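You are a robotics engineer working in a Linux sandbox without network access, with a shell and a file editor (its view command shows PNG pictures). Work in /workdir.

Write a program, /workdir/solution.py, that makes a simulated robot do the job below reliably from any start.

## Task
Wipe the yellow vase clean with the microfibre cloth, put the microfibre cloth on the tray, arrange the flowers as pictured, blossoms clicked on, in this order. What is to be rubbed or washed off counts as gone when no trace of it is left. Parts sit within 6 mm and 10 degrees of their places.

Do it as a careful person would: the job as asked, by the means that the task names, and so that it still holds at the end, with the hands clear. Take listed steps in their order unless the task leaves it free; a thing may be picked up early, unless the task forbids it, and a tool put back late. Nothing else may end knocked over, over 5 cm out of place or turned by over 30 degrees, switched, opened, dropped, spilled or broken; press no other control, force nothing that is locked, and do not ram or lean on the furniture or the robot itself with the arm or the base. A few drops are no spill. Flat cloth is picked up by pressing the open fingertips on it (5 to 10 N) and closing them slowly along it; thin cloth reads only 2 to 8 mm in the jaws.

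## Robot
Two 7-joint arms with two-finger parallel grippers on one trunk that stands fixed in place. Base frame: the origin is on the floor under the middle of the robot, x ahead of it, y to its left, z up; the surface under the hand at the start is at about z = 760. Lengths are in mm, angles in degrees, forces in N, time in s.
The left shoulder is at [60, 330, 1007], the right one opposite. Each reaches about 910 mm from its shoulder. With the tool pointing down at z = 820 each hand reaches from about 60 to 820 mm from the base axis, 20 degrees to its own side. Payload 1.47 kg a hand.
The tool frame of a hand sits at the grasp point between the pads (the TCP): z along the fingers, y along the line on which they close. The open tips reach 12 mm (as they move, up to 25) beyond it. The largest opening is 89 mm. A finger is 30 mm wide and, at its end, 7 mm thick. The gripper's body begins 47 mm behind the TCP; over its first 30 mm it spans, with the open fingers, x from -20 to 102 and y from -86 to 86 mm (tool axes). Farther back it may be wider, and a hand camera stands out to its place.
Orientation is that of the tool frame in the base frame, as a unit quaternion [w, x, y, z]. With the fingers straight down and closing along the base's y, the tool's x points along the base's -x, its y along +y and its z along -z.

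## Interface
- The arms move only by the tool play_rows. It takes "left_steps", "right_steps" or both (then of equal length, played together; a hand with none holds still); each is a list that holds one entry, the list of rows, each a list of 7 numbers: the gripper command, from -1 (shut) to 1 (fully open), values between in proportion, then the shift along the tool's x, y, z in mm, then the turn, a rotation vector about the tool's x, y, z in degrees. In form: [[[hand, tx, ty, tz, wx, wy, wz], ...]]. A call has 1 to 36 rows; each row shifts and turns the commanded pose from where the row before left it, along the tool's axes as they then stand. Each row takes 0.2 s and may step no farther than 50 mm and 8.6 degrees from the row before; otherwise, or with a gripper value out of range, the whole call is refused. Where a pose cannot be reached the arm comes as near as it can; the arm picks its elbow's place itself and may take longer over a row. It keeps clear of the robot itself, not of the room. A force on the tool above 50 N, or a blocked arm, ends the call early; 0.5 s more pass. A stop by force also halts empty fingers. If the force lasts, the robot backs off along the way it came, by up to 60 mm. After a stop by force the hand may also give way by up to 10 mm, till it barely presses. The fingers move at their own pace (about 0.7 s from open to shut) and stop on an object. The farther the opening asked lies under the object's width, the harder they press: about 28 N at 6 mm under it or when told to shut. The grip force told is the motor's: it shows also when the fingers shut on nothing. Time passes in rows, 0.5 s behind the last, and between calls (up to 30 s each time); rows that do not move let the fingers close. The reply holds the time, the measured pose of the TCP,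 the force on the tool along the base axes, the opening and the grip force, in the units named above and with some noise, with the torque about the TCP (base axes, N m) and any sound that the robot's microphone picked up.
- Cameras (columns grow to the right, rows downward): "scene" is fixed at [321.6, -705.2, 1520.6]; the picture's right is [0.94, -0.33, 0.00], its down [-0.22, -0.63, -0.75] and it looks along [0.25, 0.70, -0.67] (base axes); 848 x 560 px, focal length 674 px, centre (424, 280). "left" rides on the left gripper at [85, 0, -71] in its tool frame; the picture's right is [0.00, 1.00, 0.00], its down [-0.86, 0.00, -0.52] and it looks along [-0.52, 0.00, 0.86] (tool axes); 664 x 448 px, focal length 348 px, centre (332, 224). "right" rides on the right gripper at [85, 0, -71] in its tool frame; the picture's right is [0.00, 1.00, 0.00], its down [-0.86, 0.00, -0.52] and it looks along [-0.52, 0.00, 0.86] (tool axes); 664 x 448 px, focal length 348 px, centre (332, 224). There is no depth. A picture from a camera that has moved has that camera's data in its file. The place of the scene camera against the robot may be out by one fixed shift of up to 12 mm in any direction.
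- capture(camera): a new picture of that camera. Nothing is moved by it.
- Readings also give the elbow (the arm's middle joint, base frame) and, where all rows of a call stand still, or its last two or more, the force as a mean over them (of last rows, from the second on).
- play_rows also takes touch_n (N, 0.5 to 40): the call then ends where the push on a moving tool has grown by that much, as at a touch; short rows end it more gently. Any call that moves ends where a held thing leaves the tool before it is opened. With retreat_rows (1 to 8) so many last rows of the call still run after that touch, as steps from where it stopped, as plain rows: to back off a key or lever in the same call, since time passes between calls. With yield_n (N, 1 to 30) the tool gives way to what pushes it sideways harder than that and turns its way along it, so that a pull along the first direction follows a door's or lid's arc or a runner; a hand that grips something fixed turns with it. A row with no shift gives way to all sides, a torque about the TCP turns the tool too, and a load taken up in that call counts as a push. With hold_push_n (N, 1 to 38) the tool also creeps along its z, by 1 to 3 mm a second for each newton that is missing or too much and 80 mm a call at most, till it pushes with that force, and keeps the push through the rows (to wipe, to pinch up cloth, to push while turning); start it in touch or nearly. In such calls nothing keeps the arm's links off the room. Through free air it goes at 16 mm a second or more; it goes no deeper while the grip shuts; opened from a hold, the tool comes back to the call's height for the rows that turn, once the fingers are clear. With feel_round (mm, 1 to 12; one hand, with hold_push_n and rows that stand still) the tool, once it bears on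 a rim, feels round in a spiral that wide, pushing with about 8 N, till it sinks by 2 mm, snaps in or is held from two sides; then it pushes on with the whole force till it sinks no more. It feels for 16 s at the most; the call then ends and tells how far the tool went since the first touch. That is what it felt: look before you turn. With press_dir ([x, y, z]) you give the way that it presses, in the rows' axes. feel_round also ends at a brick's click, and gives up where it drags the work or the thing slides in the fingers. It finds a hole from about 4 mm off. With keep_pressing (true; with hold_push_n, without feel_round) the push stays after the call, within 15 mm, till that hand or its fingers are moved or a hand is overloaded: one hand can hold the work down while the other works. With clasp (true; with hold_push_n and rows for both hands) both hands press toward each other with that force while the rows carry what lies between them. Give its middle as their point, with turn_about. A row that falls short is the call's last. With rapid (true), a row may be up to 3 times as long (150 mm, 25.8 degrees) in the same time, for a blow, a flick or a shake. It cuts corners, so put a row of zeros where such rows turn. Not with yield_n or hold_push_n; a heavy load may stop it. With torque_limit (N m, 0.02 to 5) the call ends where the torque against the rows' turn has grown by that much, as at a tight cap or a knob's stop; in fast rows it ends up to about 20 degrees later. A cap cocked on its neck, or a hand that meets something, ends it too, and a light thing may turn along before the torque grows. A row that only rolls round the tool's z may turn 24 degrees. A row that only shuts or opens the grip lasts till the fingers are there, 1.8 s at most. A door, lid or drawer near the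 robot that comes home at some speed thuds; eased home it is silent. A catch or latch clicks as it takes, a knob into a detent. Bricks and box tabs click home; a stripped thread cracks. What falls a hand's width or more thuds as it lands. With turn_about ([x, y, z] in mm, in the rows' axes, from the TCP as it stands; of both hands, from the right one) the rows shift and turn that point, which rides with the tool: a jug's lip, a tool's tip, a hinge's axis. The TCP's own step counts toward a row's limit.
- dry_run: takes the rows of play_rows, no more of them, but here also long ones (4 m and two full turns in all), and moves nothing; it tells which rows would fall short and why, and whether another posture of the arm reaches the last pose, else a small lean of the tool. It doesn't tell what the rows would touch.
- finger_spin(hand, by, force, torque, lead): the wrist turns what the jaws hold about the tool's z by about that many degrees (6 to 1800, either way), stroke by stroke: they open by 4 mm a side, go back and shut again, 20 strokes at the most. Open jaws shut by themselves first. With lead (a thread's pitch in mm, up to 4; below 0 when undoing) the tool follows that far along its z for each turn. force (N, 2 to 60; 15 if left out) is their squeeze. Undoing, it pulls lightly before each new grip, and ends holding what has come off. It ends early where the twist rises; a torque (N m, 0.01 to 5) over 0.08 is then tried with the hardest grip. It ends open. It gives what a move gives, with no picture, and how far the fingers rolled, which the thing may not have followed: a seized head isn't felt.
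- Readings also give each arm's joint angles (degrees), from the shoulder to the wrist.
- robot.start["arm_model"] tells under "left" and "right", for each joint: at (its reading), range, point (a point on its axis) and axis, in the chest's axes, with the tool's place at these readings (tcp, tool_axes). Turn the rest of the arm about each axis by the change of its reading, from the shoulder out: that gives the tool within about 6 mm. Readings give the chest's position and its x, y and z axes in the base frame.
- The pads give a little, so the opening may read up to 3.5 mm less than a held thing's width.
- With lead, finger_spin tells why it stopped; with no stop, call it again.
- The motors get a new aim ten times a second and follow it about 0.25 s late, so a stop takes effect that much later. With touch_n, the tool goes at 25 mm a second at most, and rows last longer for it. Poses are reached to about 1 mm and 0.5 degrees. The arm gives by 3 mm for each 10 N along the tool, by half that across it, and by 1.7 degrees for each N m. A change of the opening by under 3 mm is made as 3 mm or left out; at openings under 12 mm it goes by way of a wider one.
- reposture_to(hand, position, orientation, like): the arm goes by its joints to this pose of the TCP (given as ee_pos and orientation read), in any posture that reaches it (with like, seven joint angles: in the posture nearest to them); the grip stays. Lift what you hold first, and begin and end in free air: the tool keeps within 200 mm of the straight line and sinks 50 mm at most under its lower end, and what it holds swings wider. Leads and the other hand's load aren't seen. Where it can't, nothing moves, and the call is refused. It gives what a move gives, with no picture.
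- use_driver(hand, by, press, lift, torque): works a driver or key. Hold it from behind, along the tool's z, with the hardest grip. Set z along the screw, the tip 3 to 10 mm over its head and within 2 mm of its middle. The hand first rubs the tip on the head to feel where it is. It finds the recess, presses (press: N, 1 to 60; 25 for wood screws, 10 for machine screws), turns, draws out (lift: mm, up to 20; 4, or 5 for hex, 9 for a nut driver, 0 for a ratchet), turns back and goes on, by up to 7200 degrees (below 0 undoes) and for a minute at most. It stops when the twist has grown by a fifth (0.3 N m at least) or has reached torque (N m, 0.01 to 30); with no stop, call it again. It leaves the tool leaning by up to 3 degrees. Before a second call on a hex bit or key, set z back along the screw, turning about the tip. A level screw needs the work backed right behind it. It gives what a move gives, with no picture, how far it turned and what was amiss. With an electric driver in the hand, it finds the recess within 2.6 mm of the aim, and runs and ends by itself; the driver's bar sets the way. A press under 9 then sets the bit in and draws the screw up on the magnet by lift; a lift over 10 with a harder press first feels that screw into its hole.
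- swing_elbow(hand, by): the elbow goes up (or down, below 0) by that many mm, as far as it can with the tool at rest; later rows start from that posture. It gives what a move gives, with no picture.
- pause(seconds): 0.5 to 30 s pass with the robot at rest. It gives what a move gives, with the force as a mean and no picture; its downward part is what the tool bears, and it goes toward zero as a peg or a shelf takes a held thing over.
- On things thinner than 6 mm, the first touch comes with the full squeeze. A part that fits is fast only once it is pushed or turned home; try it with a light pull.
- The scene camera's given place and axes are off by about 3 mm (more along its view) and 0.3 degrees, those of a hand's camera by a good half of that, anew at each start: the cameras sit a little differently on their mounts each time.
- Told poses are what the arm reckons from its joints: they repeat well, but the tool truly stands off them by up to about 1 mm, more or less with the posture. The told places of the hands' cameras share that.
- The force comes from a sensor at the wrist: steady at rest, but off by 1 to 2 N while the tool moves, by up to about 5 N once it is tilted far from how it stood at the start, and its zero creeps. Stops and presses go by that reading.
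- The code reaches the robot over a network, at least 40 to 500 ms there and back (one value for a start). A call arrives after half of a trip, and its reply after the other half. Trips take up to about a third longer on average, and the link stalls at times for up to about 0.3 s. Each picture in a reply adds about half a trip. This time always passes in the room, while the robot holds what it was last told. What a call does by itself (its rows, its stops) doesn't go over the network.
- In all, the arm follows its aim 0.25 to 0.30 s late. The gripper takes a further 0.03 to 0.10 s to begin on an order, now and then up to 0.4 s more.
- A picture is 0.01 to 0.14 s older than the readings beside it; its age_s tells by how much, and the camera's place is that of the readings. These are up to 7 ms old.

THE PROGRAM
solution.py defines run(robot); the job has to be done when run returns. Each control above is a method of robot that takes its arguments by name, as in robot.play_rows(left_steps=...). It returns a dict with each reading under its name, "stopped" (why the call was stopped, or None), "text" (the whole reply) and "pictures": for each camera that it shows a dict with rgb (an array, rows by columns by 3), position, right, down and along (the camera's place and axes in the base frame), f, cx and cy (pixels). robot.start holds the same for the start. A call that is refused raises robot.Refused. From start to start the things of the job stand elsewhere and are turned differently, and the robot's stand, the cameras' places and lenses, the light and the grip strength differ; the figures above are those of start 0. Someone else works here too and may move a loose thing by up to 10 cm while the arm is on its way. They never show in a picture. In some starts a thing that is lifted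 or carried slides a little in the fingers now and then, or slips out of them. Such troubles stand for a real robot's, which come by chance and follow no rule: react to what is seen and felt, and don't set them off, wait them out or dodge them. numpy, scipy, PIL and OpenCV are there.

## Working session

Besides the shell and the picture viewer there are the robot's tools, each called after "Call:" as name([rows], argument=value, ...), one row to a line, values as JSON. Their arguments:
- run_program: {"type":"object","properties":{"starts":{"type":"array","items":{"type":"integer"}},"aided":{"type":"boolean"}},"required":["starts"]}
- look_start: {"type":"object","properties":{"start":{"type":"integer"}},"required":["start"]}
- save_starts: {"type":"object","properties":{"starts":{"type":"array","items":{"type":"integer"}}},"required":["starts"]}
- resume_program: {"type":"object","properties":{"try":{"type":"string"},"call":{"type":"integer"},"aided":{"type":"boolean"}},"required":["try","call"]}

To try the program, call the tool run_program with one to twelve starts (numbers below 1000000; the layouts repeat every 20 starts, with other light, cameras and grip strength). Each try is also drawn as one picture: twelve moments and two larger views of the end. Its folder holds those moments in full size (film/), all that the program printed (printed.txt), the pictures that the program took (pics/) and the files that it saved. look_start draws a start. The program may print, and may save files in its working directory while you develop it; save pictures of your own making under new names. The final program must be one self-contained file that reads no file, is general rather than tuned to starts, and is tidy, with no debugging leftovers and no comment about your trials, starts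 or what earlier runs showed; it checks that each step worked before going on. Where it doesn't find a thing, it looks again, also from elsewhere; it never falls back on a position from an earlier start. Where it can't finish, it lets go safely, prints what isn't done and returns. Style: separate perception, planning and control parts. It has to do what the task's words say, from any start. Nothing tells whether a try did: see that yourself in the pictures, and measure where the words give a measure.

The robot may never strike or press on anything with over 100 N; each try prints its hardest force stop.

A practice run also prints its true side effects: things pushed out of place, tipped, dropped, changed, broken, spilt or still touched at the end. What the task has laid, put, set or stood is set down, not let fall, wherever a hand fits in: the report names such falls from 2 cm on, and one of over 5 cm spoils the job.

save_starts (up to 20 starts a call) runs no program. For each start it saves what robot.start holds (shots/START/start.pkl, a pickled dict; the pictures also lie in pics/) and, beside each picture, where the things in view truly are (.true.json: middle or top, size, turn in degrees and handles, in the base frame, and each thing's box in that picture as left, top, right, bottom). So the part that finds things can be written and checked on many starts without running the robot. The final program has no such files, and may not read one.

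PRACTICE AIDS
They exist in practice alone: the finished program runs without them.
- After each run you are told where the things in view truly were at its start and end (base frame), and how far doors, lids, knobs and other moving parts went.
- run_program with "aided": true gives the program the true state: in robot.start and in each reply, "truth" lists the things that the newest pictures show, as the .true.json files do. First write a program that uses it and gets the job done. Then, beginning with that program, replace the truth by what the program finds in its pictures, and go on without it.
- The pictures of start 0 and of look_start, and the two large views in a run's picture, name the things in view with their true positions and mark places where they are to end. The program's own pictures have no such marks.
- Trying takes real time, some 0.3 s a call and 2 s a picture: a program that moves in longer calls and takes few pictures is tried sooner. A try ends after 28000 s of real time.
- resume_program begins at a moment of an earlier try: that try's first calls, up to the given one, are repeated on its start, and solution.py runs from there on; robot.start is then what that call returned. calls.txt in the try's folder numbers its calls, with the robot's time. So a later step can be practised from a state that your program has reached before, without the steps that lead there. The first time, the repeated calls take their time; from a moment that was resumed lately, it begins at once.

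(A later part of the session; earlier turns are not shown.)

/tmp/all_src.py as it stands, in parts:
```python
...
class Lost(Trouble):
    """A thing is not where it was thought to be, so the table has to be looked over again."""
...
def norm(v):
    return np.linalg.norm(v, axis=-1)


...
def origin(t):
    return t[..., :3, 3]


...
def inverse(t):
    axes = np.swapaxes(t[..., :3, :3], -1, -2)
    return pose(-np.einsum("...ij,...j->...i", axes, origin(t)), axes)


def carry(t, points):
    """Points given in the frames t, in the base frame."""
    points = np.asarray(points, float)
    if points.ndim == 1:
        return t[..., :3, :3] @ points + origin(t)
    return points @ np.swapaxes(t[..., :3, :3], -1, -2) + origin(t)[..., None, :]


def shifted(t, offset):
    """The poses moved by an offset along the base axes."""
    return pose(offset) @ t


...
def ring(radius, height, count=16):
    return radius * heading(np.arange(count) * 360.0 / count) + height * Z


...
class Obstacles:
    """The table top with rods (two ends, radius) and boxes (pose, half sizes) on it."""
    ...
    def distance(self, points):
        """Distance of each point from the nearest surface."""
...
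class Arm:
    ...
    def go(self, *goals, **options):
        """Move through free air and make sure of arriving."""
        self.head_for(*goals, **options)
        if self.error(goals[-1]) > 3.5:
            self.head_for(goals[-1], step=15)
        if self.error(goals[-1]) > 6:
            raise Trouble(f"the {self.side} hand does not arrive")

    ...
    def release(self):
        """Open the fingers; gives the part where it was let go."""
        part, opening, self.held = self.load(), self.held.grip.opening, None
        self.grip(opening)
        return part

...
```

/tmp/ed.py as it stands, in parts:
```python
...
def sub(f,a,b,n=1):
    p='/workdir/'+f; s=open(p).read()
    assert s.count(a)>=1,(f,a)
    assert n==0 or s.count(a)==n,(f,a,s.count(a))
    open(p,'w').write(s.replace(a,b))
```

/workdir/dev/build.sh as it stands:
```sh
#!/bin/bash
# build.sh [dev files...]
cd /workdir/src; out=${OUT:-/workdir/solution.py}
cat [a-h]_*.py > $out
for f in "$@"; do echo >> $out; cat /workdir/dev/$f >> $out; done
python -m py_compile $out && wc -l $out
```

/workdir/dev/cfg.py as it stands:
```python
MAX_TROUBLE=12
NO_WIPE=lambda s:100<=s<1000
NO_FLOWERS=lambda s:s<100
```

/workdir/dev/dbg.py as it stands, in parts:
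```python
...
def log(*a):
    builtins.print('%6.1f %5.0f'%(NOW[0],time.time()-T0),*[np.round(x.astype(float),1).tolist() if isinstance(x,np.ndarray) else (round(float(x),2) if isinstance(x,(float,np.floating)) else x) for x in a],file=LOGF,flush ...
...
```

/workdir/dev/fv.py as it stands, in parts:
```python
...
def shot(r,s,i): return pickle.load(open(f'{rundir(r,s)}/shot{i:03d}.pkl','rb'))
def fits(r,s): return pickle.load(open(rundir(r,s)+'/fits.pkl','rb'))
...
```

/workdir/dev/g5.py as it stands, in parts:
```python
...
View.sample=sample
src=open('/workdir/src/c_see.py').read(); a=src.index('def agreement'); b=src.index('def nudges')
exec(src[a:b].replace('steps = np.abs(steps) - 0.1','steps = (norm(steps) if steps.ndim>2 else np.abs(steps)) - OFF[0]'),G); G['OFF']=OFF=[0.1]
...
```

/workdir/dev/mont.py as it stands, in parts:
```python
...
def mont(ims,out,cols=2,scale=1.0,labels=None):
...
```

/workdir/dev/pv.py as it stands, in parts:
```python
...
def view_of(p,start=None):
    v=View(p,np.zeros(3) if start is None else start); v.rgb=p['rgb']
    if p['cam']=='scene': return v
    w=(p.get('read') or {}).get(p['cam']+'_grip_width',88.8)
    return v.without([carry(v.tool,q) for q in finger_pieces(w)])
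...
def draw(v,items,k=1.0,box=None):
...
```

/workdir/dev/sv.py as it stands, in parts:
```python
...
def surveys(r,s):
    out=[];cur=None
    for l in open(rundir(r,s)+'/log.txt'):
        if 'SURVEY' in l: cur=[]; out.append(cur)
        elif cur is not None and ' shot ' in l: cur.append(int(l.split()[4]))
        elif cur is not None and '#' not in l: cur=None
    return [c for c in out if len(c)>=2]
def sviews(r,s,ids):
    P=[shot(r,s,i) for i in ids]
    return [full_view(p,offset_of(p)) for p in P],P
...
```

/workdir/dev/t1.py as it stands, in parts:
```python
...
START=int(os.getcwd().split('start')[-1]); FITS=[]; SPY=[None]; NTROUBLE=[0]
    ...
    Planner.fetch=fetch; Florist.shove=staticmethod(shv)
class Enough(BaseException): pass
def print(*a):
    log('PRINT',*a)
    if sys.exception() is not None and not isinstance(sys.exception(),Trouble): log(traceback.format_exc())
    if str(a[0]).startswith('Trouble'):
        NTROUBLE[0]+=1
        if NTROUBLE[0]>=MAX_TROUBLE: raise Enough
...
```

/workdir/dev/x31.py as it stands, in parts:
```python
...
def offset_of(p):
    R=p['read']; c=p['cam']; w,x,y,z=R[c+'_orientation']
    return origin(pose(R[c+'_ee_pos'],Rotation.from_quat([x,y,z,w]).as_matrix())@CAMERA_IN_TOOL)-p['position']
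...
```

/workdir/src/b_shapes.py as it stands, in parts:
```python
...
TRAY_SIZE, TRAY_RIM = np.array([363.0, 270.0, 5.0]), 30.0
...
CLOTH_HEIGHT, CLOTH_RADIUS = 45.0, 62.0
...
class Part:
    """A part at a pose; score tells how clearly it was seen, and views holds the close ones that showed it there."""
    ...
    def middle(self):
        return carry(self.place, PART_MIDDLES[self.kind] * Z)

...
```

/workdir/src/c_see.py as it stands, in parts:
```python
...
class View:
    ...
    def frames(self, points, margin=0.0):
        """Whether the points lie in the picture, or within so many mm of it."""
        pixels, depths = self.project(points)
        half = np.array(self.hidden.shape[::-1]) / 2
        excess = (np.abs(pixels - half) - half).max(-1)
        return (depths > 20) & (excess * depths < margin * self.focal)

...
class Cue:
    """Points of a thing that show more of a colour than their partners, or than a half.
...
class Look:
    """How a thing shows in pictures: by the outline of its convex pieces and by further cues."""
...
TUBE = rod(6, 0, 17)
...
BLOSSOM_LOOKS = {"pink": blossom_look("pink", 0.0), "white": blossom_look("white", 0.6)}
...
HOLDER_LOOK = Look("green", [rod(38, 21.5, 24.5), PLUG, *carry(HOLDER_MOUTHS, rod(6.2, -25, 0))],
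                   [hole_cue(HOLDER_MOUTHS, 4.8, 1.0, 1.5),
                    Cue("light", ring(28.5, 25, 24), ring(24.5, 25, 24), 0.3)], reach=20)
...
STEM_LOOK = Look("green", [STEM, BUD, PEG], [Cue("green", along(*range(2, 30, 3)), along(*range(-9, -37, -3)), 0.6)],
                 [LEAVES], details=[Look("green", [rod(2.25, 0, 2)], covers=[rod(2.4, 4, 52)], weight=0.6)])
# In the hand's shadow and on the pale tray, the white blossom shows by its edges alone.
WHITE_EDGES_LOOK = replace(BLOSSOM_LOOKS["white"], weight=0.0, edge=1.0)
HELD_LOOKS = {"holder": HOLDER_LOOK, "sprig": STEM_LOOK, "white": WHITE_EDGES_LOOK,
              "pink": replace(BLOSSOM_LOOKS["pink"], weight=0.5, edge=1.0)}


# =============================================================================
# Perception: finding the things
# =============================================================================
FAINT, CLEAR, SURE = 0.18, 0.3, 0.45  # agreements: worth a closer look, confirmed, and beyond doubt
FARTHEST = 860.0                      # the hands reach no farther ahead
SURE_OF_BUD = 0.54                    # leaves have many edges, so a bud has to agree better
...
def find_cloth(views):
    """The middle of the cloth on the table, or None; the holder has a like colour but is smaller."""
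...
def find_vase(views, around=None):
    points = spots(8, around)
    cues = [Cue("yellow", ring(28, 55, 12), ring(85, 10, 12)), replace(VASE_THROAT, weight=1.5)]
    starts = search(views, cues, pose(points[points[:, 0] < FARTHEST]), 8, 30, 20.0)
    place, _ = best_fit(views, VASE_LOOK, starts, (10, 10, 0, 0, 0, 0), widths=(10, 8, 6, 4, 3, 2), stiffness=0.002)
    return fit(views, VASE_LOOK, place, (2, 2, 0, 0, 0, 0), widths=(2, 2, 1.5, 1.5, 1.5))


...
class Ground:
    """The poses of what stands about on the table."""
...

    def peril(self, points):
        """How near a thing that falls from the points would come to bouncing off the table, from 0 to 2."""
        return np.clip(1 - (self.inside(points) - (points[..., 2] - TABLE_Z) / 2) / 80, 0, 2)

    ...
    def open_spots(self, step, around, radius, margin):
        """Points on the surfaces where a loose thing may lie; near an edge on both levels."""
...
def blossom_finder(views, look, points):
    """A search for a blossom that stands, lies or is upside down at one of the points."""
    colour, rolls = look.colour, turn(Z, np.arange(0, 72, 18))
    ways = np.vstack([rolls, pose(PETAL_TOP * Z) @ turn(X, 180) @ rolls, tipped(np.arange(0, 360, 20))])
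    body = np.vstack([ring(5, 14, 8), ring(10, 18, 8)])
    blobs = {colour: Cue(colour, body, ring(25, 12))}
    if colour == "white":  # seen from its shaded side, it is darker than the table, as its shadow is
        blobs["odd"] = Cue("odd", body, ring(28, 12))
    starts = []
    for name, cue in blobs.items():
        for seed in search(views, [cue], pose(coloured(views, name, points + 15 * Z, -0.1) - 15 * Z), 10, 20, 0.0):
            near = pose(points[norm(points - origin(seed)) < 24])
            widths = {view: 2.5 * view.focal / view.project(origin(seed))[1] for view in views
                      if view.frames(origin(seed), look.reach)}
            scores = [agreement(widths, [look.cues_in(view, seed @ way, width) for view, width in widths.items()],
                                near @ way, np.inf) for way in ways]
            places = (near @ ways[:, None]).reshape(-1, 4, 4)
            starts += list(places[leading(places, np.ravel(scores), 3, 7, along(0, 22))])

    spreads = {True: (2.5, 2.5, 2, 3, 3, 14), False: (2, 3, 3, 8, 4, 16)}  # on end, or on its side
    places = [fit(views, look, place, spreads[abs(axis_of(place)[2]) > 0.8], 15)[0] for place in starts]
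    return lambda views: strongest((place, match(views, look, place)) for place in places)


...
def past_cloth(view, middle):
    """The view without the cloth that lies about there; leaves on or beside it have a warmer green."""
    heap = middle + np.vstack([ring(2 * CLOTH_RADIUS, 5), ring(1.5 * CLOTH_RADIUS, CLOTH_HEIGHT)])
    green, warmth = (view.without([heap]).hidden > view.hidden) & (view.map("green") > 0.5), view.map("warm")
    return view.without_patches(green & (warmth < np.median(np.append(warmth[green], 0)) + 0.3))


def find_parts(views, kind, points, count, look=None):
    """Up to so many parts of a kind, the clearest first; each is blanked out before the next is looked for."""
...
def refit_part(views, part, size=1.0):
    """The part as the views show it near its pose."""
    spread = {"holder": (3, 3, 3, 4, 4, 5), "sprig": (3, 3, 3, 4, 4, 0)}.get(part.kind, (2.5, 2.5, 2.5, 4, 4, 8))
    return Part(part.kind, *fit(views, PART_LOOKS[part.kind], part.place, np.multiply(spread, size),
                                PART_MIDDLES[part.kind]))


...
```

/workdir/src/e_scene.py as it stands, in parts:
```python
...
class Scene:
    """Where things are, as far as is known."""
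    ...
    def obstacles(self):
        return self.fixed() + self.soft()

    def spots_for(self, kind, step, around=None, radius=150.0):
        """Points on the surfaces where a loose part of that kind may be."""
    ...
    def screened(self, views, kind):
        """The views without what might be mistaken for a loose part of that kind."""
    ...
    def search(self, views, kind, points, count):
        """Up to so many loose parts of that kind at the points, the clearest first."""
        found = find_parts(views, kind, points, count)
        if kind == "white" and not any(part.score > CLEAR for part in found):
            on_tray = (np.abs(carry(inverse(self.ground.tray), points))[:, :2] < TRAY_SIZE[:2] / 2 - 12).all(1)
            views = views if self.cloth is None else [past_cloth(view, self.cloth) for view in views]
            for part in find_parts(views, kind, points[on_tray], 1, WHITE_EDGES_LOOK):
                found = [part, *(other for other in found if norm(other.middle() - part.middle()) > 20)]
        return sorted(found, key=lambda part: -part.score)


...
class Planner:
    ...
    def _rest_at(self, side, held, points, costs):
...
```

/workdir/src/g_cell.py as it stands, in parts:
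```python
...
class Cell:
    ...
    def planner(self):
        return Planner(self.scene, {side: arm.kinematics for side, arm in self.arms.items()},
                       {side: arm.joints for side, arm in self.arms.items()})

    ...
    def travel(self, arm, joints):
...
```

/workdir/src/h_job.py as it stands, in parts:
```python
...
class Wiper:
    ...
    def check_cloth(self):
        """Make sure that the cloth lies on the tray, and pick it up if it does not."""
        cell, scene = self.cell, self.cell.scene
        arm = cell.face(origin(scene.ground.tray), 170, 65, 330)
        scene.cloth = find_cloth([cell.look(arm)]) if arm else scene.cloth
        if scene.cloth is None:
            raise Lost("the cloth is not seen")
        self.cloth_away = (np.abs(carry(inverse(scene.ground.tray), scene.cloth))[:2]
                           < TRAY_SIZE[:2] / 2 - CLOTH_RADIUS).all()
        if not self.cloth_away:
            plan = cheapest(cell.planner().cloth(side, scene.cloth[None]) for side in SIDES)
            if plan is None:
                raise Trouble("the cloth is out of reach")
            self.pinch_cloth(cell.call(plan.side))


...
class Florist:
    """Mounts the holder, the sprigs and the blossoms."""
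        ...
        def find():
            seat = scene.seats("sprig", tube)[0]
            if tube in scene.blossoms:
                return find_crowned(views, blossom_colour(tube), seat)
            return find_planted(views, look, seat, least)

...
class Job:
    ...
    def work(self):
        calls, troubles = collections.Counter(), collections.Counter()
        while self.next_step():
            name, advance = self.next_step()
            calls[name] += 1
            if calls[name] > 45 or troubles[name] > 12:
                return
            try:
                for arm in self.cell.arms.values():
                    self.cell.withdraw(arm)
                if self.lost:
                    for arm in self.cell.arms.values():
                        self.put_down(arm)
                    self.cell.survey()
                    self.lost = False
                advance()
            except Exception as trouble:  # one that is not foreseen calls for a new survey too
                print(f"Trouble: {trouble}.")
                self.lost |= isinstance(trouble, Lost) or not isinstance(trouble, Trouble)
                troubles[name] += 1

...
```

```bash
cd /workdir/dev; cat > wb4.py <<'EOF'
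from sv import *
part=int(sys.argv[1])
J=[('028','2004',143),('028','2004',154),('028','2004',165),('028','2004',192),('027','1068',0),('027','1075',0),('028','2009',0),('028','2002',0),('028','2004',0),('027','1070',0)]
body=np.vstack([ring(5, 14, 8), ring(10, 18, 8),ring(3,5,8)])
LOOKS={'odd':replace(WHITE_EDGES_LOOK,cues=WHITE_EDGES_LOOK.cues+[Cue('odd',body,None,0.5)]),
       'parts':replace(WHITE_EDGES_LOOK,details=[Look('white',[TUBE],covers=WHITE_EDGES_LOOK.pieces[1:],weight=0,edge=0.5)],cues=WHITE_EDGES_LOOK.cues+[Cue('odd',body,None,0.5)])}
tiles=[]
for r,s,i0 in J[part::2]:
    S=surveys(r,s); ids=min(S,key=lambda a:abs(a[0]-i0)); V,P=sviews(r,s,ids); V0=sviews(r,s,S[0])[0]
    g=Ground.find(V0); sc=Scene(g,find_vase(V0)[0]); sc.cloth=find_cloth(V)
    pts=sc.spots_for('white',4); W=[past_cloth(v,sc.cloth) for v in sc.screened(V,'white')]; f=lambda L:['%.2f %s'%(p.score,p.middle().round()) for p in L]
    on=(np.abs(carry(inverse(g.tray), pts))[:, :2] < TRAY_SIZE[:2] / 2 - 12).all(1)
    for n,look in LOOKS.items():
        tr=find_parts(W,'white',pts[on],2,look); print(r,s,ids[0],n,f(tr),flush=True)
        if tr and n=='odd':
            vs=sorted([v for v in W if v.frames(tr[0].middle(),-10)],key=lambda v:norm(v.position-tr[0].middle()))[:2]
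            tiles+=[cv2.resize(draw(v,[(look,tr[0].place)],2,(tr[0].middle(),50)),(150,150)) for v in vs]
mont(tiles,f'/workdir/v/m{part}.png',10,1.0)
EOF
export OMP_NUM_THREADS=1; (timeout 560 python wb4.py 0 > /tmp/c0.txt 2>&1 &) ; timeout 560 python wb4.py 1 > /tmp/c1.txt 2>&1; sleep 10; cat /tmp/c0.txt /tmp/c1.txt | tr -s ' '; python -c "
import cv2,numpy as np
a,b=[cv2.imread(f'/workdir/v/m{i}.png') for i in (0,1)]; w=max(a.shape[1],b.shape[1]); cv2.imwrite('/workdir/v/m.png',np.vstack([np.pad(x,((0,0),(0,w-x.shape[1]),(0,0))) for x in (a,b)]))"
```

```text
028 2004 143 odd ['0.36 [555. 75. 775.]', '0.20 [790. 121. 775.]']
028 2004 143 parts ['0.41 [553. 70. 775.]', '0.22 [587. 44. 778.]']
028 2004 165 odd ['0.35 [559. 78. 774.]', '0.26 [488. 136. 771.]']
028 2004 165 parts ['0.39 [553. 70. 775.]', '0.26 [488. 132. 772.]']
027 1068 0 odd ['0.29 [803. 285. 775.]', '0.28 [668. 187. 778.]']
027 1068 0 parts ['0.28 [803. 285. 775.]', '0.27 [470. 53. 768.]']
028 2009 0 odd ['0.28 [575. 288. 778.]', '0.25 [488. 284. 770.]']
028 2009 0 parts ['0.27 [490. 290. 775.]', '0.25 [688. 166. 772.]']
028 2004 0 odd ['0.31 [577. 141. 778.]', '0.25 [684. 29. 773.]']
028 2004 0 parts ['0.30 [687. 16. 777.]', '0.25 [575. 142. 776.]']
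028 2004 154 odd ['0.31 [558. 77. 774.]', '0.23 [604. 144. 774.]']
028 2004 154 parts ['0.33 [555. 70. 774.]', '0.24 [584. 42. 774.]']
028 2004 194 odd ['0.40 [554. 70. 775.]', '0.22 [567. 91. 776.]']
028 2004 194 parts ['0.41 [554. 70. 775.]', '0.20 [796. 113. 776.]']
027 1075 0 odd ['0.27 [684. 27. 776.]', '0.23 [697. 141. 777.]']
027 1075 0 parts ['0.29 [684. 26. 775.]', '0.26 [754. 103. 775.]']
028 2002 0 odd ['0.31 [539. 164. 774.]', '0.26 [595. 170. 774.]']
028 2002 0 parts ['0.32 [540. 174. 769.]', '0.28 [538. 81. 773.]']
027 1070 0 odd ['0.34 [585. 75. 772.]', '0.28 [590. 298. 775.]']
027 1070 0 parts ['0.31 [587. 72. 770.]', '0.27 [785. 172. 772.]']
```

View /workdir/v/m.png

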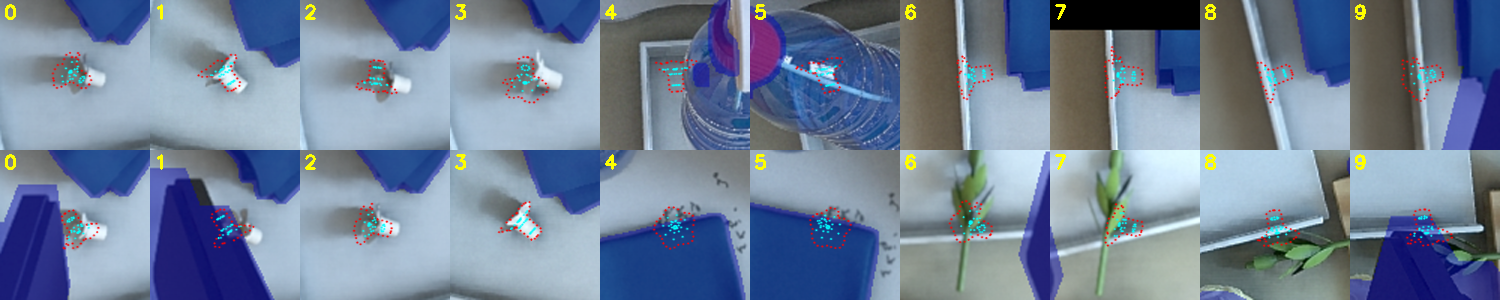

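```bash
cd /workdir; cat > /tmp/e.py <<'EOF'
exec(open('/tmp/ed.py').read())
sub('src/c_see.py','''# In the hand's shadow and on the pale tray, the white blossom shows by its edges alone.
WHITE_EDGES_LOOK = replace(BLOSSOM_LOOKS["white"], weight=0.0, edge=1.0)
HELD_LOOKS = {"holder": HOLDER_LOOK, "sprig": STEM_LOOK, "white": WHITE_EDGES_LOOK,
              "pink": replace(BLOSSOM_LOOKS["pink"], weight=0.5, edge=1.0)}
''','''HELD_LOOKS = {"holder": HOLDER_LOOK, "sprig": STEM_LOOK,
              "pink": replace(BLOSSOM_LOOKS["pink"], weight=0.5, edge=1.0),
              "white": replace(BLOSSOM_LOOKS["white"], weight=0.0, edge=1.0)}  # it lies in the hand's shadow
# On the pale tray, the white blossom stands out only by its edges and its shades.
BLOSSOM_BODY = np.vstack([ring(5, 14, 8), ring(10, 18, 8)])
WHITE_ON_TRAY_LOOK = replace(
    HELD_LOOKS["white"], details=[Look("white", [TUBE], covers=HELD_LOOKS["white"].pieces[1:], weight=0.0, edge=0.5)],
    cues=[*HELD_LOOKS["white"].cues, Cue("odd", np.vstack([BLOSSOM_BODY, ring(3, 5, 8)]), weight=0.4)])
''')
sub('src/c_see.py','''    body = np.vstack([ring(5, 14, 8), ring(10, 18, 8)])
    blobs = {colour: Cue(colour, body, ring(25, 12))}
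''','''    blobs = {colour: Cue(colour, BLOSSOM_BODY, ring(25, 12))}
''')
sub('src/c_see.py','Cue("odd", body, ring(28, 12))','Cue("odd", BLOSSOM_BODY, ring(28, 12))')
sub('src/e_scene.py','''            on_tray = (np.abs(carry(inverse(self.ground.tray), points))[:, :2] < TRAY_SIZE[:2] / 2 - 12).all(1)
            views = views if self.cloth is None else [past_cloth(view, self.cloth) for view in views]
            for part in find_parts(views, kind, points[on_tray], 1, WHITE_EDGES_LOOK):
''','''            views = views if self.cloth is None else [past_cloth(view, self.cloth) for view in views]
            for part in find_parts(views, kind, points[self.ground.on_tray(points, 15)], 1, WHITE_ON_TRAY_LOOK):
                part.score -= 0.05  # the rim and the bottle have such edges too
''')
sub('src/c_see.py','''    def peril(self, points):''','''    def on_tray(self, points, margin):
        return (np.abs(carry(inverse(self.tray), points))[..., :2] < TRAY_SIZE[:2] / 2 - margin).all(-1)

    def peril(self, points):''')
sub('src/h_job.py','''        self.cloth_away = (np.abs(carry(inverse(scene.ground.tray), scene.cloth))[:2]
                           < TRAY_SIZE[:2] / 2 - CLOTH_RADIUS).all()
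''','''        self.cloth_away = scene.ground.on_tray(scene.cloth, CLOTH_RADIUS)
''')
sub('src/h_job.py','''                if self.lost:
''','''                if self.lost or calls[name] % 12 == 0:
''')
sub('dev/t1.py','''class Enough(BaseException): pass
''','''if 600<=START<700:
    _click=Florist.click; DROPS=[]
    def click(s,arm,plan,tube):
        if arm.held.part.kind=='white' and len(DROPS)<3:
            cell=s.cell; sc=cell.scene; pts=sc.ground.open_spots(20,origin(sc.ground.tray),200,20.)
            pts=pts[sc.ground.on_tray(pts,35)&(pts[:,2]>762)]; o=sc.obstacles(); pts=pts[Obstacles(o.rods,[],0.0).distance(pts+15*Z)>35]
            pts=pts[np.random.default_rng(START+len(DROPS)).permutation(len(pts))[:16]]
            p=cell.planner()._rest_at(arm.side,arm.held,pts,pts[:,0]/300); DROPS.append(p)
            if p:
                log('DROP',origin(p.tool)); cell.travel(arm,p.joints); arm.go(shifted(p.tool,(2,45,58)[len(DROPS)-1]*Z)); arm.release(); arm.go(arm.refuge); raise Lost('dropped')
        if arm.held.part.kind=='pink': raise Enough
        return _click(s,arm,plan,tube)
    Florist.click=click
class Enough(BaseException): pass
''')
EOF
python /tmp/e.py; python dev/lint.py; cd dev; export OMP_NUM_THREADS=1; timeout 500 ./mocks.sh 3 14; cat > wb5.py <<'EOF'
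from sv import *
r,s='028','2004'; S=surveys(r,s); V0=sviews(r,s,S[0])[0]; g=Ground.find(V0); sc=Scene(g,find_vase(V0)[0])
for ids in S[1:4]:
    V,P=sviews(r,s,ids); sc.cloth=find_cloth(V)
    print(['%.2f %s'%(p.score,p.middle().round()) for p in sc.search(sc.screened(V,'white'),'white',sc.spots_for('white',4),3)])
print(sc.search(sc.screened(V,'white'),'white',sc.spots_for('white',3,np.array([300,-300,760.]),24),1))
F=fits(r,s)
for i in (61,62):
    V=[view_of(shot(r,s,k),offset_of(shot(r,s,k))) for k,_ in F[i]['shots']]; W=sc.screened(V,'white'); p=Part('white',F[i]['after'])
    print(i,refit_part(V,p).score,refit_part(W,p).score,[q.score for q in sc.search(W,'white',sc.spots_for('white',3,p.middle(),24),1)])
EOF
python wb5.py
```

```text
== 3
      1  754.3 set down pink [399.8 140.4 761.3] tilt 0.0
      1  832.1 set down pink [480.1 220.3 761.4] tilt 0.0
      1  912.4 set down pink [387.3 179.7 768.6] tilt 69.0
      1  947.8 set down pink [479.7 139.8 761.4] tilt 0.0
      1 Done.
      1 1007.5 END layout 3 mounted 11 dirty False calls 563 pics 213 cpu 68.6 {'path': (106, 5.1, 0.3), 'view': (18, 1.5, 0.
== 14
      1  487.1    GAP rows right ground -0.1 [ 504.7 -174.6  802.4] ball 8
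      1  771.9 set down pink [399.6 220.  761.4] tilt 0.0
      1 Done.
      1  835.0 END layout 14 mounted 11 dirty False calls 466 pics 193 cpu 43.7 {'path': (84, 3.5, 0.4), 'view': (18, 1.5, 0.
['0.35 [553.  70. 775.]', '0.22 [820.  54. 775.]', '0.21 [ 497. -105.  780.]', '0.20 [ 200. -570.  770.]']
['0.27 [555.  70. 774.]', '0.23 [ 497. -113.  770.]', '0.20 [493. 141. 777.]']
['0.33 [553.  70. 775.]', '0.21 [ 202. -563.  769.]', '0.19 [ 497. -111.  769.]']
[]
61 0.39513449469062933 0.0 []
62 0.33845958630998946 0.0 []
```

```bash
cd /workdir; dev/build.sh dbg.py cfg.py t1.py
```

```text
2887 /workdir/solution.py
```

Call:
run_program(starts=[604,609,602,2014,2004,2005,2008,2012,2017,2019], aided=true)

```text
start 604: the program ran to its end; ended at 671 s after 432 calls; force stops 0; side effects: posy bloom2 is still touched; picture: runs/029_start604/film.png
truly, at the start (base frame, mm): microfibre cloth middle [628.0, 49.0, 775.0], its own corners [[572.0, 112.0, 768.0], [569.0, 103.0, 774.0], [561.0, 101.0, 780.0], [577.0, 113.0, 785.0]], 28% lying open; yellow vase middle [365.0, 13.0, 832.0], turned -89.0 degrees; tray top [664.0, 15.0, 765.0], turned -90.0 degrees; stem holder middle [241.0, -333.0, 788.0], turned 3.0 degrees; sprig middle [436.0, -174.0, 785.0], turned 59.0 degrees; sprig middle [497.0, -441.0, 783.0], turned -13.0 degrees; sprig middle [511.0, -275.0, 780.0], turned -88.0 degrees; sprig middle [269.0, -196.0, 780.0], turned 39.0 degrees; sprig middle [346.0, -245.0, 783.0], turned 37.0 degrees; white blossom middle [254.0, -250.0, 771.0], turned -143.0 degrees; pink blossom middle [297.0, -83.0, 771.0], turned 26.0 degrees; pink blossom middle [408.0, -86.0, 771.0], turned 97.0 degrees; pink blossom middle [351.0, -93.0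, 771.0], turned -4.0 degrees; pink blossom middle [338.0, -378.0, 771.0], turned 91.0 degrees; flower stand middle [390.0, -240.0, 780.0], turned -90.0 degrees; oleander posy leaflet middle [702.0, -359.0, 893.0], turned -95.0 degrees
truly, at the end (base frame, mm): microfibre cloth middle [628.0, 49.0, 775.0], its own corners [[572.0, 112.0, 768.0], [569.0, 103.0, 774.0], [561.0, 101.0, 780.0], [577.0, 113.0, 785.0]], 28% lying open; yellow vase middle [365.0, 13.0, 832.0], turned -89.0 degrees; tray top [664.0, 15.0, 765.0], turned -90.0 degrees; stem holder middle [366.0, 14.0, 910.0], turned -44.0 degrees; sprig middle [340.0, 40.0, 943.0], turned 33.0 degrees; sprig middle [392.0, 42.0, 942.0], turned 144.0 degrees; sprig middle [393.0, -12.0, 943.0], turned 88.0 degrees; sprig middle [366.0, 17.0, 967.0], turned 122.0 degrees; sprig middle [340.0, -12.0, 943.0], turned 81.0 degrees; white blossom middle [367.0, 18.0, 1029.0], turned -100.0 degrees; pink blossom middle [297.0, -83.0, 771.0], turned 26.0 degrees; pink blossom middle [417.0, 64.0, 1027.0], turned 104.0 degrees; pink blossom middle [351.0, -93.0, 771.0], turned -4.0 degrees; pink blossom middle [338.0, -378.0, 771.0], turned 91.0 degrees; spray head middle [777.0, 76.0, 890.0], turned -178.0 degrees; tray middle [664.0, 15.0, 772.0], turned -90.0 degrees
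truly, parts that move: nozzle turns from 0 (shut) to 90 (open) degrees: 0 at the start, 0 to 0 on the way, 0 at the end; trigger turns from 0 (shut) to 22 (open) degrees: -0 at the start, -0 to -0 on the way, -0 at the end

start 609: the program ran to its end; ended at 813 s after 503 calls; force stops 0; side effects: posy bloom3 is still touched; picture: runs/029_start609/film.png
truly, at the start (base frame, mm): microfibre cloth middle [628.0, 199.0, 775.0], its own corners [[572.0, 262.0, 768.0], [569.0, 253.0, 774.0], [561.0, 251.0, 780.0], [577.0, 263.0, 785.0]], 28% lying open; yellow vase middle [382.0, 163.0, 832.0], turned -89.0 degrees; tray top [664.0, 165.0, 765.0], turned -90.0 degrees; stem holder middle [227.0, -148.0, 788.0], turned -102.0 degrees; sprig middle [264.0, 72.0, 773.0], turned 11.0 degrees; sprig middle [560.0, -51.0, 776.0], turned -21.0 degrees; sprig middle [482.0, -245.0, 773.0], turned -51.0 degrees; sprig middle [286.0, -217.0, 773.0], turned 111.0 degrees; sprig middle [369.0, -243.0, 771.0], turned -134.0 degrees; white blossom middle [360.0, -267.0, 769.0], turned 14.0 degrees; pink blossom middle [421.0, -83.0, 783.0], turned -111.0 degrees; pink blossom middle [329.0, -19.0, 783.0], turned -137.0 degrees; pink blossom middle [263.0, 20.0, 771.0], turned -91.0 degrees; pink blossom middle [443.0, 57.0, 771.0], turned 38.0 degrees; flower stand middle [390.0, -90.0, 780.0], turned -90.0 degrees; oleander posy leaflet middle [687.0, -219.0, 893.0], turned -86.0 degrees
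truly, at the end (base frame, mm): microfibre cloth middle [628.0, 199.0, 775.0], its own corners [[572.0, 262.0, 768.0], [569.0, 253.0, 774.0], [561.0, 251.0, 780.0], [577.0, 263.0, 785.0]], 28% lying open; yellow vase middle [382.0, 163.0, 832.0], turned -89.0 degrees; tray top [664.0, 165.0, 765.0], turned -90.0 degrees; stem holder middle [383.0, 163.0, 910.0], turned -43.0 degrees; sprig middle [383.0, 164.0, 967.0], turned -36.0 degrees; sprig middle [410.0, 189.0, 943.0], turned -64.0 degrees; sprig middle [357.0, 188.0, 943.0], turned -19.0 degrees; sprig middle [410.0, 138.0, 943.0], turned -172.0 degrees; sprig middle [358.0, 136.0, 943.0], turned 65.0 degrees; white blossom middle [383.0, 166.0, 1029.0], turned -25.0 degrees; pink blossom middle [421.0, -83.0, 783.0], turned -111.0 degrees; pink blossom middle [307.0, -71.0, 783.0], turned -137.0 degrees; pink blossom middle [431.0, 213.0, 1032.0], turned -53.0 degrees; pink blossom middle [443.0, 57.0, 771.0], turned 38.0 degrees; spray head middle [777.0, 226.0, 890.0], turned -178.0 degrees; tray middle [664.0, 165.0, 772.0], turned -90.0 degrees
truly, parts that move: nozzle turns from 0 (shut) to 90 (open) degrees: 0 at the start, 0 to 0 on the way, 0 at the end

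start 602: the program ran to its end; ended at 703 s after 499 calls; force stops 0; side effects: posy bloom2 is still touched; picture: runs/029_start602/film.png
truly, at the start (base frame, mm): microfibre cloth middle [678.0, 249.0, 775.0], its own corners [[622.0, 312.0, 768.0], [619.0, 303.0, 774.0], [611.0, 301.0, 780.0], [627.0, 313.0, 785.0]], 28% lying open; yellow vase middle [432.0, 212.0, 832.0], turned -101.0 degrees; tray top [714.0, 215.0, 765.0], turned -90.0 degrees; stem holder middle [284.0, -107.0, 788.0], turned 51.0 degrees; sprig middle [318.0, 85.0, 776.0], turned 131.0 degrees; sprig middle [398.0, -182.0, 777.0], turned -136.0 degrees; sprig middle [571.0, -174.0, 771.0], turned 119.0 degrees; sprig middle [554.0, 173.0, 788.0], turned 66.0 degrees; sprig middle [424.0, -179.0, 791.0], turned -78.0 degrees; white blossom middle [297.0, 2.0, 769.0], turned -91.0 degrees; pink blossom middle [269.0, 58.0, 769.0], turned -128.0 degrees; pink blossom middle [431.0, -71.0, 783.0], turned -166.0 degrees; pink blossom middle [292.0, 150.0, 771.0], turned 157.0 degrees; pink blossom middle [500.0, -30.0, 783.0], turned -53.0 degrees; flower stand middle [440.0, -40.0, 780.0], turned -90.0 degrees; oleander posy leaflet middle [724.0, -176.0, 893.0], turned -91.0 degrees
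truly, at the end (base frame, mm): microfibre cloth middle [678.0, 249.0, 775.0], its own corners [[622.0, 312.0, 768.0], [619.0, 303.0, 774.0], [611.0, 301.0, 780.0], [627.0, 313.0, 785.0]], 28% lying open; yellow vase middle [432.0, 212.0, 832.0], turned -101.0 degrees; tray top [714.0, 215.0, 765.0], turned -90.0 degrees; stem holder middle [431.0, 210.0, 910.0], turned 134.0 degrees; sprig middle [457.0, 183.0, 943.0], turned 172.0 degrees; sprig middle [403.0, 184.0, 942.0], turned -153.0 degrees; sprig middle [434.0, 212.0, 967.0], turned 76.0 degrees; sprig middle [458.0, 237.0, 942.0], turned 155.0 degrees; sprig middle [406.0, 237.0, 943.0], turned -14.0 degrees; white blossom middle [437.0, 213.0, 1029.0], turned 59.0 degrees; pink blossom middle [269.0, 58.0, 769.0], turned -128.0 degrees; pink blossom middle [483.0, 263.0, 1029.0], turned -128.0 degrees; pink blossom middle [292.0, 150.0, 771.0], turned 157.0 degrees; pink blossom middle [500.0, -30.0, 783.0], turned -53.0 degrees; spray head middle [827.0, 276.0, 890.0], turned -178.0 degrees; tray middle [714.0, 215.0, 772.0], turned -90.0 degrees
truly, parts that move: nozzle turns from 0 (shut) to 90 (open) degrees: 0 at the start, 0 to 0 on the way, 0 at the end

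start 2014: the program ran to its end; ended at 1095 s after 738 calls; force stops 0; side effects: none; picture: runs/029_start2014/film.png
truly, at the start (base frame, mm): microfibre cloth middle [660.0, 183.0, 775.0], its own corners [[601.0, 245.0, 768.0], [599.0, 235.0, 774.0], [591.0, 233.0, 780.0], [606.0, 245.0, 785.0]], 27% lying open; yellow vase middle [430.0, 84.0, 832.0], turned -104.0 degrees; tray top [697.0, 152.0, 765.0], turned -88.0 degrees; stem holder middle [279.0, -215.0, 788.0], turned 101.0 degrees; sprig middle [342.0, -6.0, 771.0], turned 99.0 degrees; sprig middle [529.0, -174.0, 785.0], turned 66.0 degrees; sprig middle [540.0, -330.0, 771.0], turned 6.0 degrees; sprig middle [472.0, -168.0, 831.0], turned -12.0 degrees; sprig middle [434.0, -302.0, 771.0], turned -38.0 degrees; white blossom middle [315.0, 79.0, 771.0], turned -114.0 degrees; pink blossom middle [300.0, -102.0, 771.0], turned 80.0 degrees; pink blossom middle [369.0, -98.0, 783.0], turned 28.0 degrees; pink blossom middle [471.0, -20.0, 771.0], turned 99.0 degrees; pink blossom middle [276.0, 2.0, 771.0], turned -86.0 degrees; flower stand middle [440.0, -140.0, 780.0], turned -90.0 degrees; oleander posy leaflet middle [763.0, -265.0, 893.0], turned -95.0 degrees
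truly, at the end (base frame, mm): microfibre cloth middle [693.0, 140.0, 787.0], its own corners [[719.0, 129.0, 767.0], [696.0, 221.0, 768.0], [703.0, 223.0, 770.0], [720.0, 212.0, 774.0]], 21% lying open; yellow vase middle [429.0, 80.0, 832.0], turned -85.0 degrees; tray top [697.0, 152.0, 765.0], turned -88.0 degrees; stem holder middle [429.0, 82.0, 910.0], turned 136.0 degrees; sprig middle [457.0, 56.0, 942.0], turned 42.0 degrees; sprig middle [403.0, 55.0, 943.0], turned 42.0 degrees; sprig middle [402.0, 107.0, 943.0], turned -1.0 degrees; sprig middle [430.0, 80.0, 967.0], turned 0.0 degrees; sprig middle [454.0, 109.0, 943.0], turned -149.0 degrees; white blossom middle [430.0, 76.0, 1029.0], turned -114.0 degrees; pink blossom middle [473.0, 41.0, 1001.0], turned 117.0 degrees; pink blossom middle [384.0, 125.0, 1000.0], turned 60.0 degrees; pink blossom middle [384.0, 36.0, 999.0], turned -152.0 degrees; pink blossom middle [472.0, 125.0, 1000.0], turned -52.0 degrees
truly, parts that move: nozzle turns from 0 (shut) to 90 (open) degrees: 0 at the start, 0 to 0 on the way, 0 at the end

start 2004: the program ran to its end; ended at 950 s after 687 calls; force stops 0; side effects: none; picture: runs/029_start2004/film.png
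truly, at the start (base frame, mm): microfibre cloth middle [628.0, 49.0, 775.0], its own corners [[572.0, 112.0, 768.0], [569.0, 103.0, 774.0], [561.0, 101.0, 780.0], [577.0, 113.0, 785.0]], 28% lying open; yellow vase middle [365.0, 13.0, 832.0], turned -89.0 degrees; tray top [664.0, 15.0, 765.0], turned -90.0 degrees; stem holder middle [241.0, -333.0, 788.0], turned 3.0 degrees; sprig middle [436.0, -174.0, 785.0], turned 59.0 degrees; sprig middle [497.0, -441.0, 783.0], turned -13.0 degrees; sprig middle [511.0, -275.0, 780.0], turned -88.0 degrees; sprig middle [269.0, -196.0, 780.0], turned 39.0 degrees; sprig middle [346.0, -245.0, 783.0], turned 37.0 degrees; white blossom middle [254.0, -250.0, 771.0], turned -143.0 degrees; pink blossom middle [298.0, -83.0, 771.0], turned 26.0 degrees; pink blossom middle [408.0, -86.0, 771.0], turned 97.0 degrees; pink blossom middle [351.0, -93.0, 771.0], turned -4.0 degrees; pink blossom middle [338.0, -378.0, 771.0], turned 91.0 degrees; flower stand middle [390.0, -240.0, 780.0], turned -90.0 degrees; spray head middle [777.0, 76.0, 890.0], turned -178.0 degrees
truly, at the end (base frame, mm): microfibre cloth middle [649.0, 21.0, 785.0], its own corners [[580.0, 44.0, 768.0], [578.0, 37.0, 768.0], [571.0, 35.0, 769.0], [579.0, 54.0, 789.0]], 20% lying open; yellow vase middle [370.0, 13.0, 832.0], turned -89.0 degrees; tray top [664.0, 16.0, 765.0], turned -90.0 degrees; stem holder middle [371.0, 15.0, 910.0], turned -49.0 degrees; sprig middle [347.0, 44.0, 943.0], turned 28.0 degrees; sprig middle [399.0, 42.0, 942.0], turned 119.0 degrees; sprig middle [396.0, -12.0, 943.0], turned 81.0 degrees; sprig middle [373.0, 18.0, 967.0], turned 114.0 degrees; sprig middle [343.0, -9.0, 943.0], turned 85.0 degrees; white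 blossom middle [374.0, 18.0, 1029.0], turned -122.0 degrees; pink blossom middle [417.0, 59.0, 999.0], turned 74.0 degrees; pink blossom middle [331.0, 62.0, 1000.0], turned 26.0 degrees
truly, parts that move: nozzle turns from 0 (shut) to 90 (open) degrees: 0 at the start, 0 to 0 on the way, 0 at the end

start 2005: the program ran to its end; ended at 926 s after 710 calls; force stops 0; side effects: none; picture: runs/029_start2005/film.png
truly, at the start (base frame, mm): microfibre cloth middle [718.0, 266.0, 775.0], its own corners [[665.0, 331.0, 768.0], [662.0, 322.0, 774.0], [654.0, 320.0, 780.0], [670.0, 332.0, 785.0]], 27% lying open; yellow vase middle [488.0, 224.0, 832.0], turned -88.0 degrees; tray top [753.0, 231.0, 765.0], turned -92.0 degrees; stem holder middle [324.0, -120.0, 788.0], turned -66.0 degrees; sprig middle [523.0, -67.0, 831.0], turned 108.0 degrees; sprig middle [630.0, 24.0, 773.0], turned 0.0 degrees; sprig middle [646.0, -54.0, 772.0], turned 38.0 degrees; sprig middle [318.0, 136.0, 772.0], turned 136.0 degrees; sprig middle [463.0, -156.0, 777.0], turned 57.0 degrees; white blossom middle [425.0, -61.0, 783.0], turned 151.0 degrees; pink blossom middle [317.0, -3.0, 771.0], turned -77.0 degrees; pink blossom middle [523.0, 104.0, 771.0], turned -108.0 degrees; pink blossom middle [435.0, 52.0, 783.0], turned -173.0 degrees; pink blossom middle [359.0, 58.0, 771.0], turned -41.0 degrees; flower stand middle [490.0, -40.0, 780.0], turned -90.0 degrees
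truly, at the end (base frame, mm): microfibre cloth middle [733.0, 237.0, 782.0], its own corners [[744.0, 300.0, 768.0], [724.0, 292.0, 768.0], [707.0, 288.0, 768.0], [698.0, 305.0, 789.0]], 22% lying open; yellow vase middle [498.0, 224.0, 832.0], turned -86.0 degrees; tray top [753.0, 231.0, 765.0], turned -92.0 degrees; stem holder middle [498.0, 226.0, 910.0], turned -37.0 degrees; sprig middle [497.0, 227.0, 967.0], turned 145.0 degrees; sprig middle [476.0, 196.0, 942.0], turned -24.0 degrees; sprig middle [468.0, 250.0, 942.0], turned 109.0 degrees; sprig middle [521.0, 256.0, 943.0], turned -97.0 degrees; sprig middle [528.0, 204.0, 943.0], turned 138.0 degrees; white blossom middle [496.0, 226.0, 1029.0], turned -178.0 degrees; pink blossom middle [449.0, 263.0, 1001.0], turned -35.0 degrees; pink blossom middle [461.0, 178.0, 1001.0], turned 35.0 degrees; pink blossom middle [535.0, 275.0, 1001.0], turned -141.0 degrees; pink blossom middle [549.0, 188.0, 999.0], turned 12.0 degrees
truly, parts that move: nozzle turns from 0 (shut) to 90 (open) degrees: 0 at the start, 0 to 0 on the way, 0 at the end; trigger turns from 0 (shut) to 22 (open) degrees: -0 at the start, -0 to -0 on the way, -0 at the end

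start 2008: the program ran to its end; ended at 956 s after 708 calls; force stops 0; side effects: none; picture: runs/029_start2008/film.png
truly, at the start (base frame, mm): microfibre cloth middle [611.0, 212.0, 775.0], its own corners [[556.0, 277.0, 768.0], [553.0, 267.0, 774.0], [545.0, 265.0, 780.0], [561.0, 277.0, 785.0]], 27% lying open; yellow vase middle [375.0, 127.0, 832.0], turned -95.0 degrees; tray top [646.0, 179.0, 765.0], turned -91.0 degrees; stem holder middle [228.0, -204.0, 788.0], turned 81.0 degrees; sprig middle [232.0, -121.0, 775.0], turned 124.0 degrees; sprig middle [482.0, -127.0, 794.0], turned -13.0 degrees; sprig middle [465.0, -60.0, 784.0], turned 147.0 degrees; sprig middle [391.0, -64.0, 792.0], turned 94.0 degrees; sprig middle [442.0, -276.0, 773.0], turned 68.0 degrees; white blossom middle [313.0, -232.0, 771.0], turned 143.0 degrees; pink blossom middle [445.0, -244.0, 771.0], turned -10.0 degrees; pink blossom middle [331.0, -151.0, 783.0], turned -107.0 degrees; pink blossom middle [349.0, -53.0, 783.0], turned -49.0 degrees; pink blossom middle [207.0, 0.0, 771.0], turned -150.0 degrees; flower stand middle [390.0, -90.0, 780.0], turned -90.0 degrees; spray head middle [760.0, 238.0, 890.0], turned -179.0 degrees
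truly, at the end (base frame, mm): microfibre cloth middle [631.0, 177.0, 785.0], its own corners [[660.0, 236.0, 768.0], [634.0, 233.0, 768.0], [626.0, 232.0, 768.0], [601.0, 246.0, 787.0]], 18% lying open; yellow vase middle [373.0, 122.0, 832.0], turned -87.0 degrees; stem holder middle [372.0, 123.0, 910.0], turned 135.0 degrees; sprig middle [343.0, 149.0, 942.0], turned -148.0 degrees; sprig middle [400.0, 149.0, 942.0], turned 2.0 degrees; sprig middle [346.0, 94.0, 942.0], turned -57.0 degrees; sprig middle [398.0, 97.0, 943.0], turned 121.0 degrees; sprig middle [371.0, 126.0, 967.0], turned 165.0 degrees; white blossom middle [370.0, 128.0, 1029.0], turned 177.0 degrees; pink blossom middle [328.0, 165.0, 1001.0], turned -46.0 degrees; pink blossom middle [417.0, 165.0, 1000.0], turned -68.0 degrees; pink blossom middle [330.0, 76.0, 1000.0], turned -40.0 degrees; pink blossom middle [415.0, 77.0, 1000.0], turned -116.0 degrees
truly, parts that move: nozzle turns from 0 (shut) to 90 (open) degrees: 0 at the start, 0 to 0 on the way, 0 at the end

start 2012: the program ran to its end; ended at 1176 s after 763 calls; force stops 0; side effects: none; picture: runs/029_start2012/film.png
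truly, at the start (base frame, mm): microfibre cloth middle [778.0, 49.0, 775.0], its own corners [[722.0, 112.0, 768.0], [719.0, 103.0, 774.0], [711.0, 101.0, 780.0], [727.0, 112.0, 785.0]], 28% lying open; yellow vase middle [554.0, 5.0, 832.0], turned -86.0 degrees; tray top [814.0, 15.0, 765.0], turned -90.0 degrees; stem holder middle [476.0, -411.0, 788.0], turned -157.0 degrees; sprig middle [532.0, -386.0, 775.0], turned 48.0 degrees; sprig middle [651.0, -222.0, 785.0], turned -138.0 degrees; sprig middle [717.0, -370.0, 773.0], turned -172.0 degrees; sprig middle [567.0, -305.0, 785.0], turned -83.0 degrees; sprig middle [390.0, -111.0, 773.0], turned -29.0 degrees; white blossom middle [384.0, -232.0, 771.0], turned -138.0 degrees; pink blossom middle [457.0, -280.0, 783.0], turned 135.0 degrees; pink blossom middle [422.0, -15.0, 771.0], turned 6.0 degrees; pink blossom middle [597.0, -252.0, 783.0], turned 154.0 degrees; pink blossom middle [355.0, -142.0, 771.0], turned -18.0 degrees; flower stand middle [540.0, -240.0, 780.0], turned -90.0 degrees
truly, at the end (base frame, mm): microfibre cloth middle [732.0, 72.0, 785.0], its own corners [[664.0, 95.0, 768.0], [666.0, 90.0, 784.0], [661.0, 87.0, 794.0], [674.0, 104.0, 793.0]], 18% lying open; yellow vase middle [558.0, 2.0, 832.0], turned -85.0 degrees; tray top [814.0, 15.0, 765.0], turned -90.0 degrees; stem holder middle [559.0, 4.0, 910.0], turned -133.0 degrees; sprig middle [585.0, 30.0, 943.0], turned -65.0 degrees; sprig middle [532.0, -24.0, 942.0], turned -129.0 degrees; sprig middle [559.0, 6.0, 967.0], turned -173.0 degrees; sprig middle [587.0, -20.0, 943.0], turned 142.0 degrees; sprig middle [532.0, 29.0, 943.0], turned -47.0 degrees; white blossom middle [563.0, 6.0, 1029.0], turned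 -52.0 degrees; pink blossom middle [513.0, 48.0, 999.0], turned 117.0 degrees; pink blossom middle [603.0, 48.0, 1000.0], turned -38.0 degrees; pink blossom middle [606.0, -38.0, 1000.0], turned -80.0 degrees; pink blossom middle [518.0, -42.0, 1000.0], turned -14.0 degrees
truly, parts that move: nozzle turns from 0 (shut) to 90 (open) degrees: 0 at the start, 0 to 0 on the way, 0 at the end

start 2017: the program ran to its end; ended at 913 s after 688 calls; force stops 0; side effects: none; picture: runs/029_start2017/film.png
truly, at the start (base frame, mm): microfibre cloth middle [628.0, 99.0, 775.0], its own corners [[572.0, 162.0, 768.0], [569.0, 153.0, 774.0], [561.0, 151.0, 780.0], [577.0, 163.0, 785.0]], 28% lying open; yellow vase middle [382.0, 59.0, 832.0], turned -94.0 degrees; tray top [664.0, 65.0, 765.0], turned -90.0 degrees; stem holder middle [255.0, -46.0, 788.0], turned -141.0 degrees; sprig middle [394.0, -287.0, 785.0], turned 59.0 degrees; sprig middle [584.0, -308.0, 772.0], turned 15.0 degrees; sprig middle [578.0, -166.0, 773.0], turned 34.0 degrees; sprig middle [278.0, -260.0, 782.0], turned 149.0 degrees; sprig middle [339.0, -235.0, 785.0], turned 177.0 degrees; white blossom middle [218.0, -135.0, 771.0], turned 113.0 degrees; pink blossom middle [440.0, -45.0, 771.0], turned -15.0 degrees; pink blossom middle [428.0, -359.0, 771.0], turned -172.0 degrees; pink blossom middle [359.0, -60.0, 771.0], turned -173.0 degrees; pink blossom middle [369.0, -343.0, 771.0], turned -169.0 degrees; flower stand middle [390.0, -190.0, 780.0], turned -90.0 degrees; spray head middle [777.0, 126.0, 890.0], turned -178.0 degrees
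truly, at the end (base frame, mm): microfibre cloth middle [636.0, 57.0, 783.0], its own corners [[702.0, 28.0, 770.0], [653.0, 139.0, 768.0], [646.0, 149.0, 768.0], [669.0, 136.0, 771.0]], 23% lying open; yellow vase middle [385.0, 57.0, 832.0], turned -88.0 degrees; stem holder middle [387.0, 58.0, 910.0], turned 138.0 degrees; sprig middle [358.0, 84.0, 942.0], turned 142.0 degrees; sprig middle [362.0, 31.0, 943.0], turned 96.0 degrees; sprig middle [413.0, 86.0, 942.0], turned 109.0 degrees; sprig middle [387.0, 58.0, 967.0], turned -103.0 degrees; sprig middle [415.0, 31.0, 942.0], turned -38.0 degrees; white blossom middle [388.0, 63.0, 1029.0], turned 134.0 degrees; pink blossom middle [431.0, 103.0, 1000.0], turned 5.0 degrees; pink blossom middle [339.0, 97.0, 1000.0], turned -138.0 degrees; pink blossom middle [344.0, 10.0, 999.0], turned -146.0 degrees; pink blossom middle [433.0, 14.0, 1000.0], turned -110.0 degrees
truly, parts that move: nozzle turns from 0 (shut) to 90 (open) degrees: 0 at the start, 0 to 0 on the way, 0 at the end

start 2019: the program ran to its end; ended at 865 s after 640 calls; force stops 0; side effects: none; picture: runs/029_start2019/film.png
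truly, at the start (base frame, mm): microfibre cloth middle [660.0, 268.0, 775.0], its own corners [[601.0, 329.0, 768.0], [599.0, 319.0, 774.0], [591.0, 317.0, 780.0], [606.0, 330.0, 785.0]], 27% lying open; yellow vase middle [427.0, 226.0, 832.0], turned -103.0 degrees; tray top [697.0, 237.0, 765.0], turned -87.0 degrees; stem holder middle [392.0, -117.0, 800.0], turned 171.0 degrees; sprig middle [328.0, -10.0, 784.0], turned -110.0 degrees; sprig middle [608.0, 10.0, 772.0], turned -49.0 degrees; sprig middle [574.0, -171.0, 771.0], turned 145.0 degrees; sprig middle [283.0, 80.0, 772.0], turned -177.0 degrees; sprig middle [375.0, -238.0, 773.0], turned -33.0 degrees; white blossom middle [432.0, 44.0, 783.0], turned 160.0 degrees; pink blossom middle [279.0, -168.0, 771.0], turned -65.0 degrees; pink blossom middle [405.0, -22.0, 783.0], turned -90.0 degrees; pink blossom middle [496.0, 40.0, 783.0], turned 123.0 degrees; pink blossom middle [281.0, -113.0, 771.0], turned -82.0 degrees; flower stand middle [440.0, -40.0, 780.0], turned -90.0 degrees; oleander posy leaflet middle [754.0, -157.0, 893.0], turned -94.0 degrees
truly, at the end (base frame, mm): yellow vase middle [430.0, 222.0, 832.0], turned -85.0 degrees; stem holder middle [429.0, 223.0, 910.0], turned -134.0 degrees; sprig middle [403.0, 248.0, 943.0], turned -24.0 degrees; sprig middle [403.0, 195.0, 942.0], turned -65.0 degrees; sprig middle [430.0, 226.0, 967.0], turned 123.0 degrees; sprig middle [456.0, 251.0, 942.0], turned 115.0 degrees; sprig middle [457.0, 196.0, 942.0], turned -42.0 degrees; white blossom middle [430.0, 228.0, 1029.0], turned 174.0 degrees; pink blossom middle [476.0, 180.0, 999.0], turned -10.0 degrees; pink blossom middle [474.0, 266.0, 1000.0], turned -54.0 degrees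; pink blossom middle [386.0, 180.0, 1000.0], turned 119.0 degrees; pink blossom middle [386.0, 265.0, 1001.0], turned -26.0 degrees
truly, parts that move: nozzle turns from 0 (shut) to 90 (open) degrees: 0 at the start, 0 to 0 on the way, 0 at the end
```

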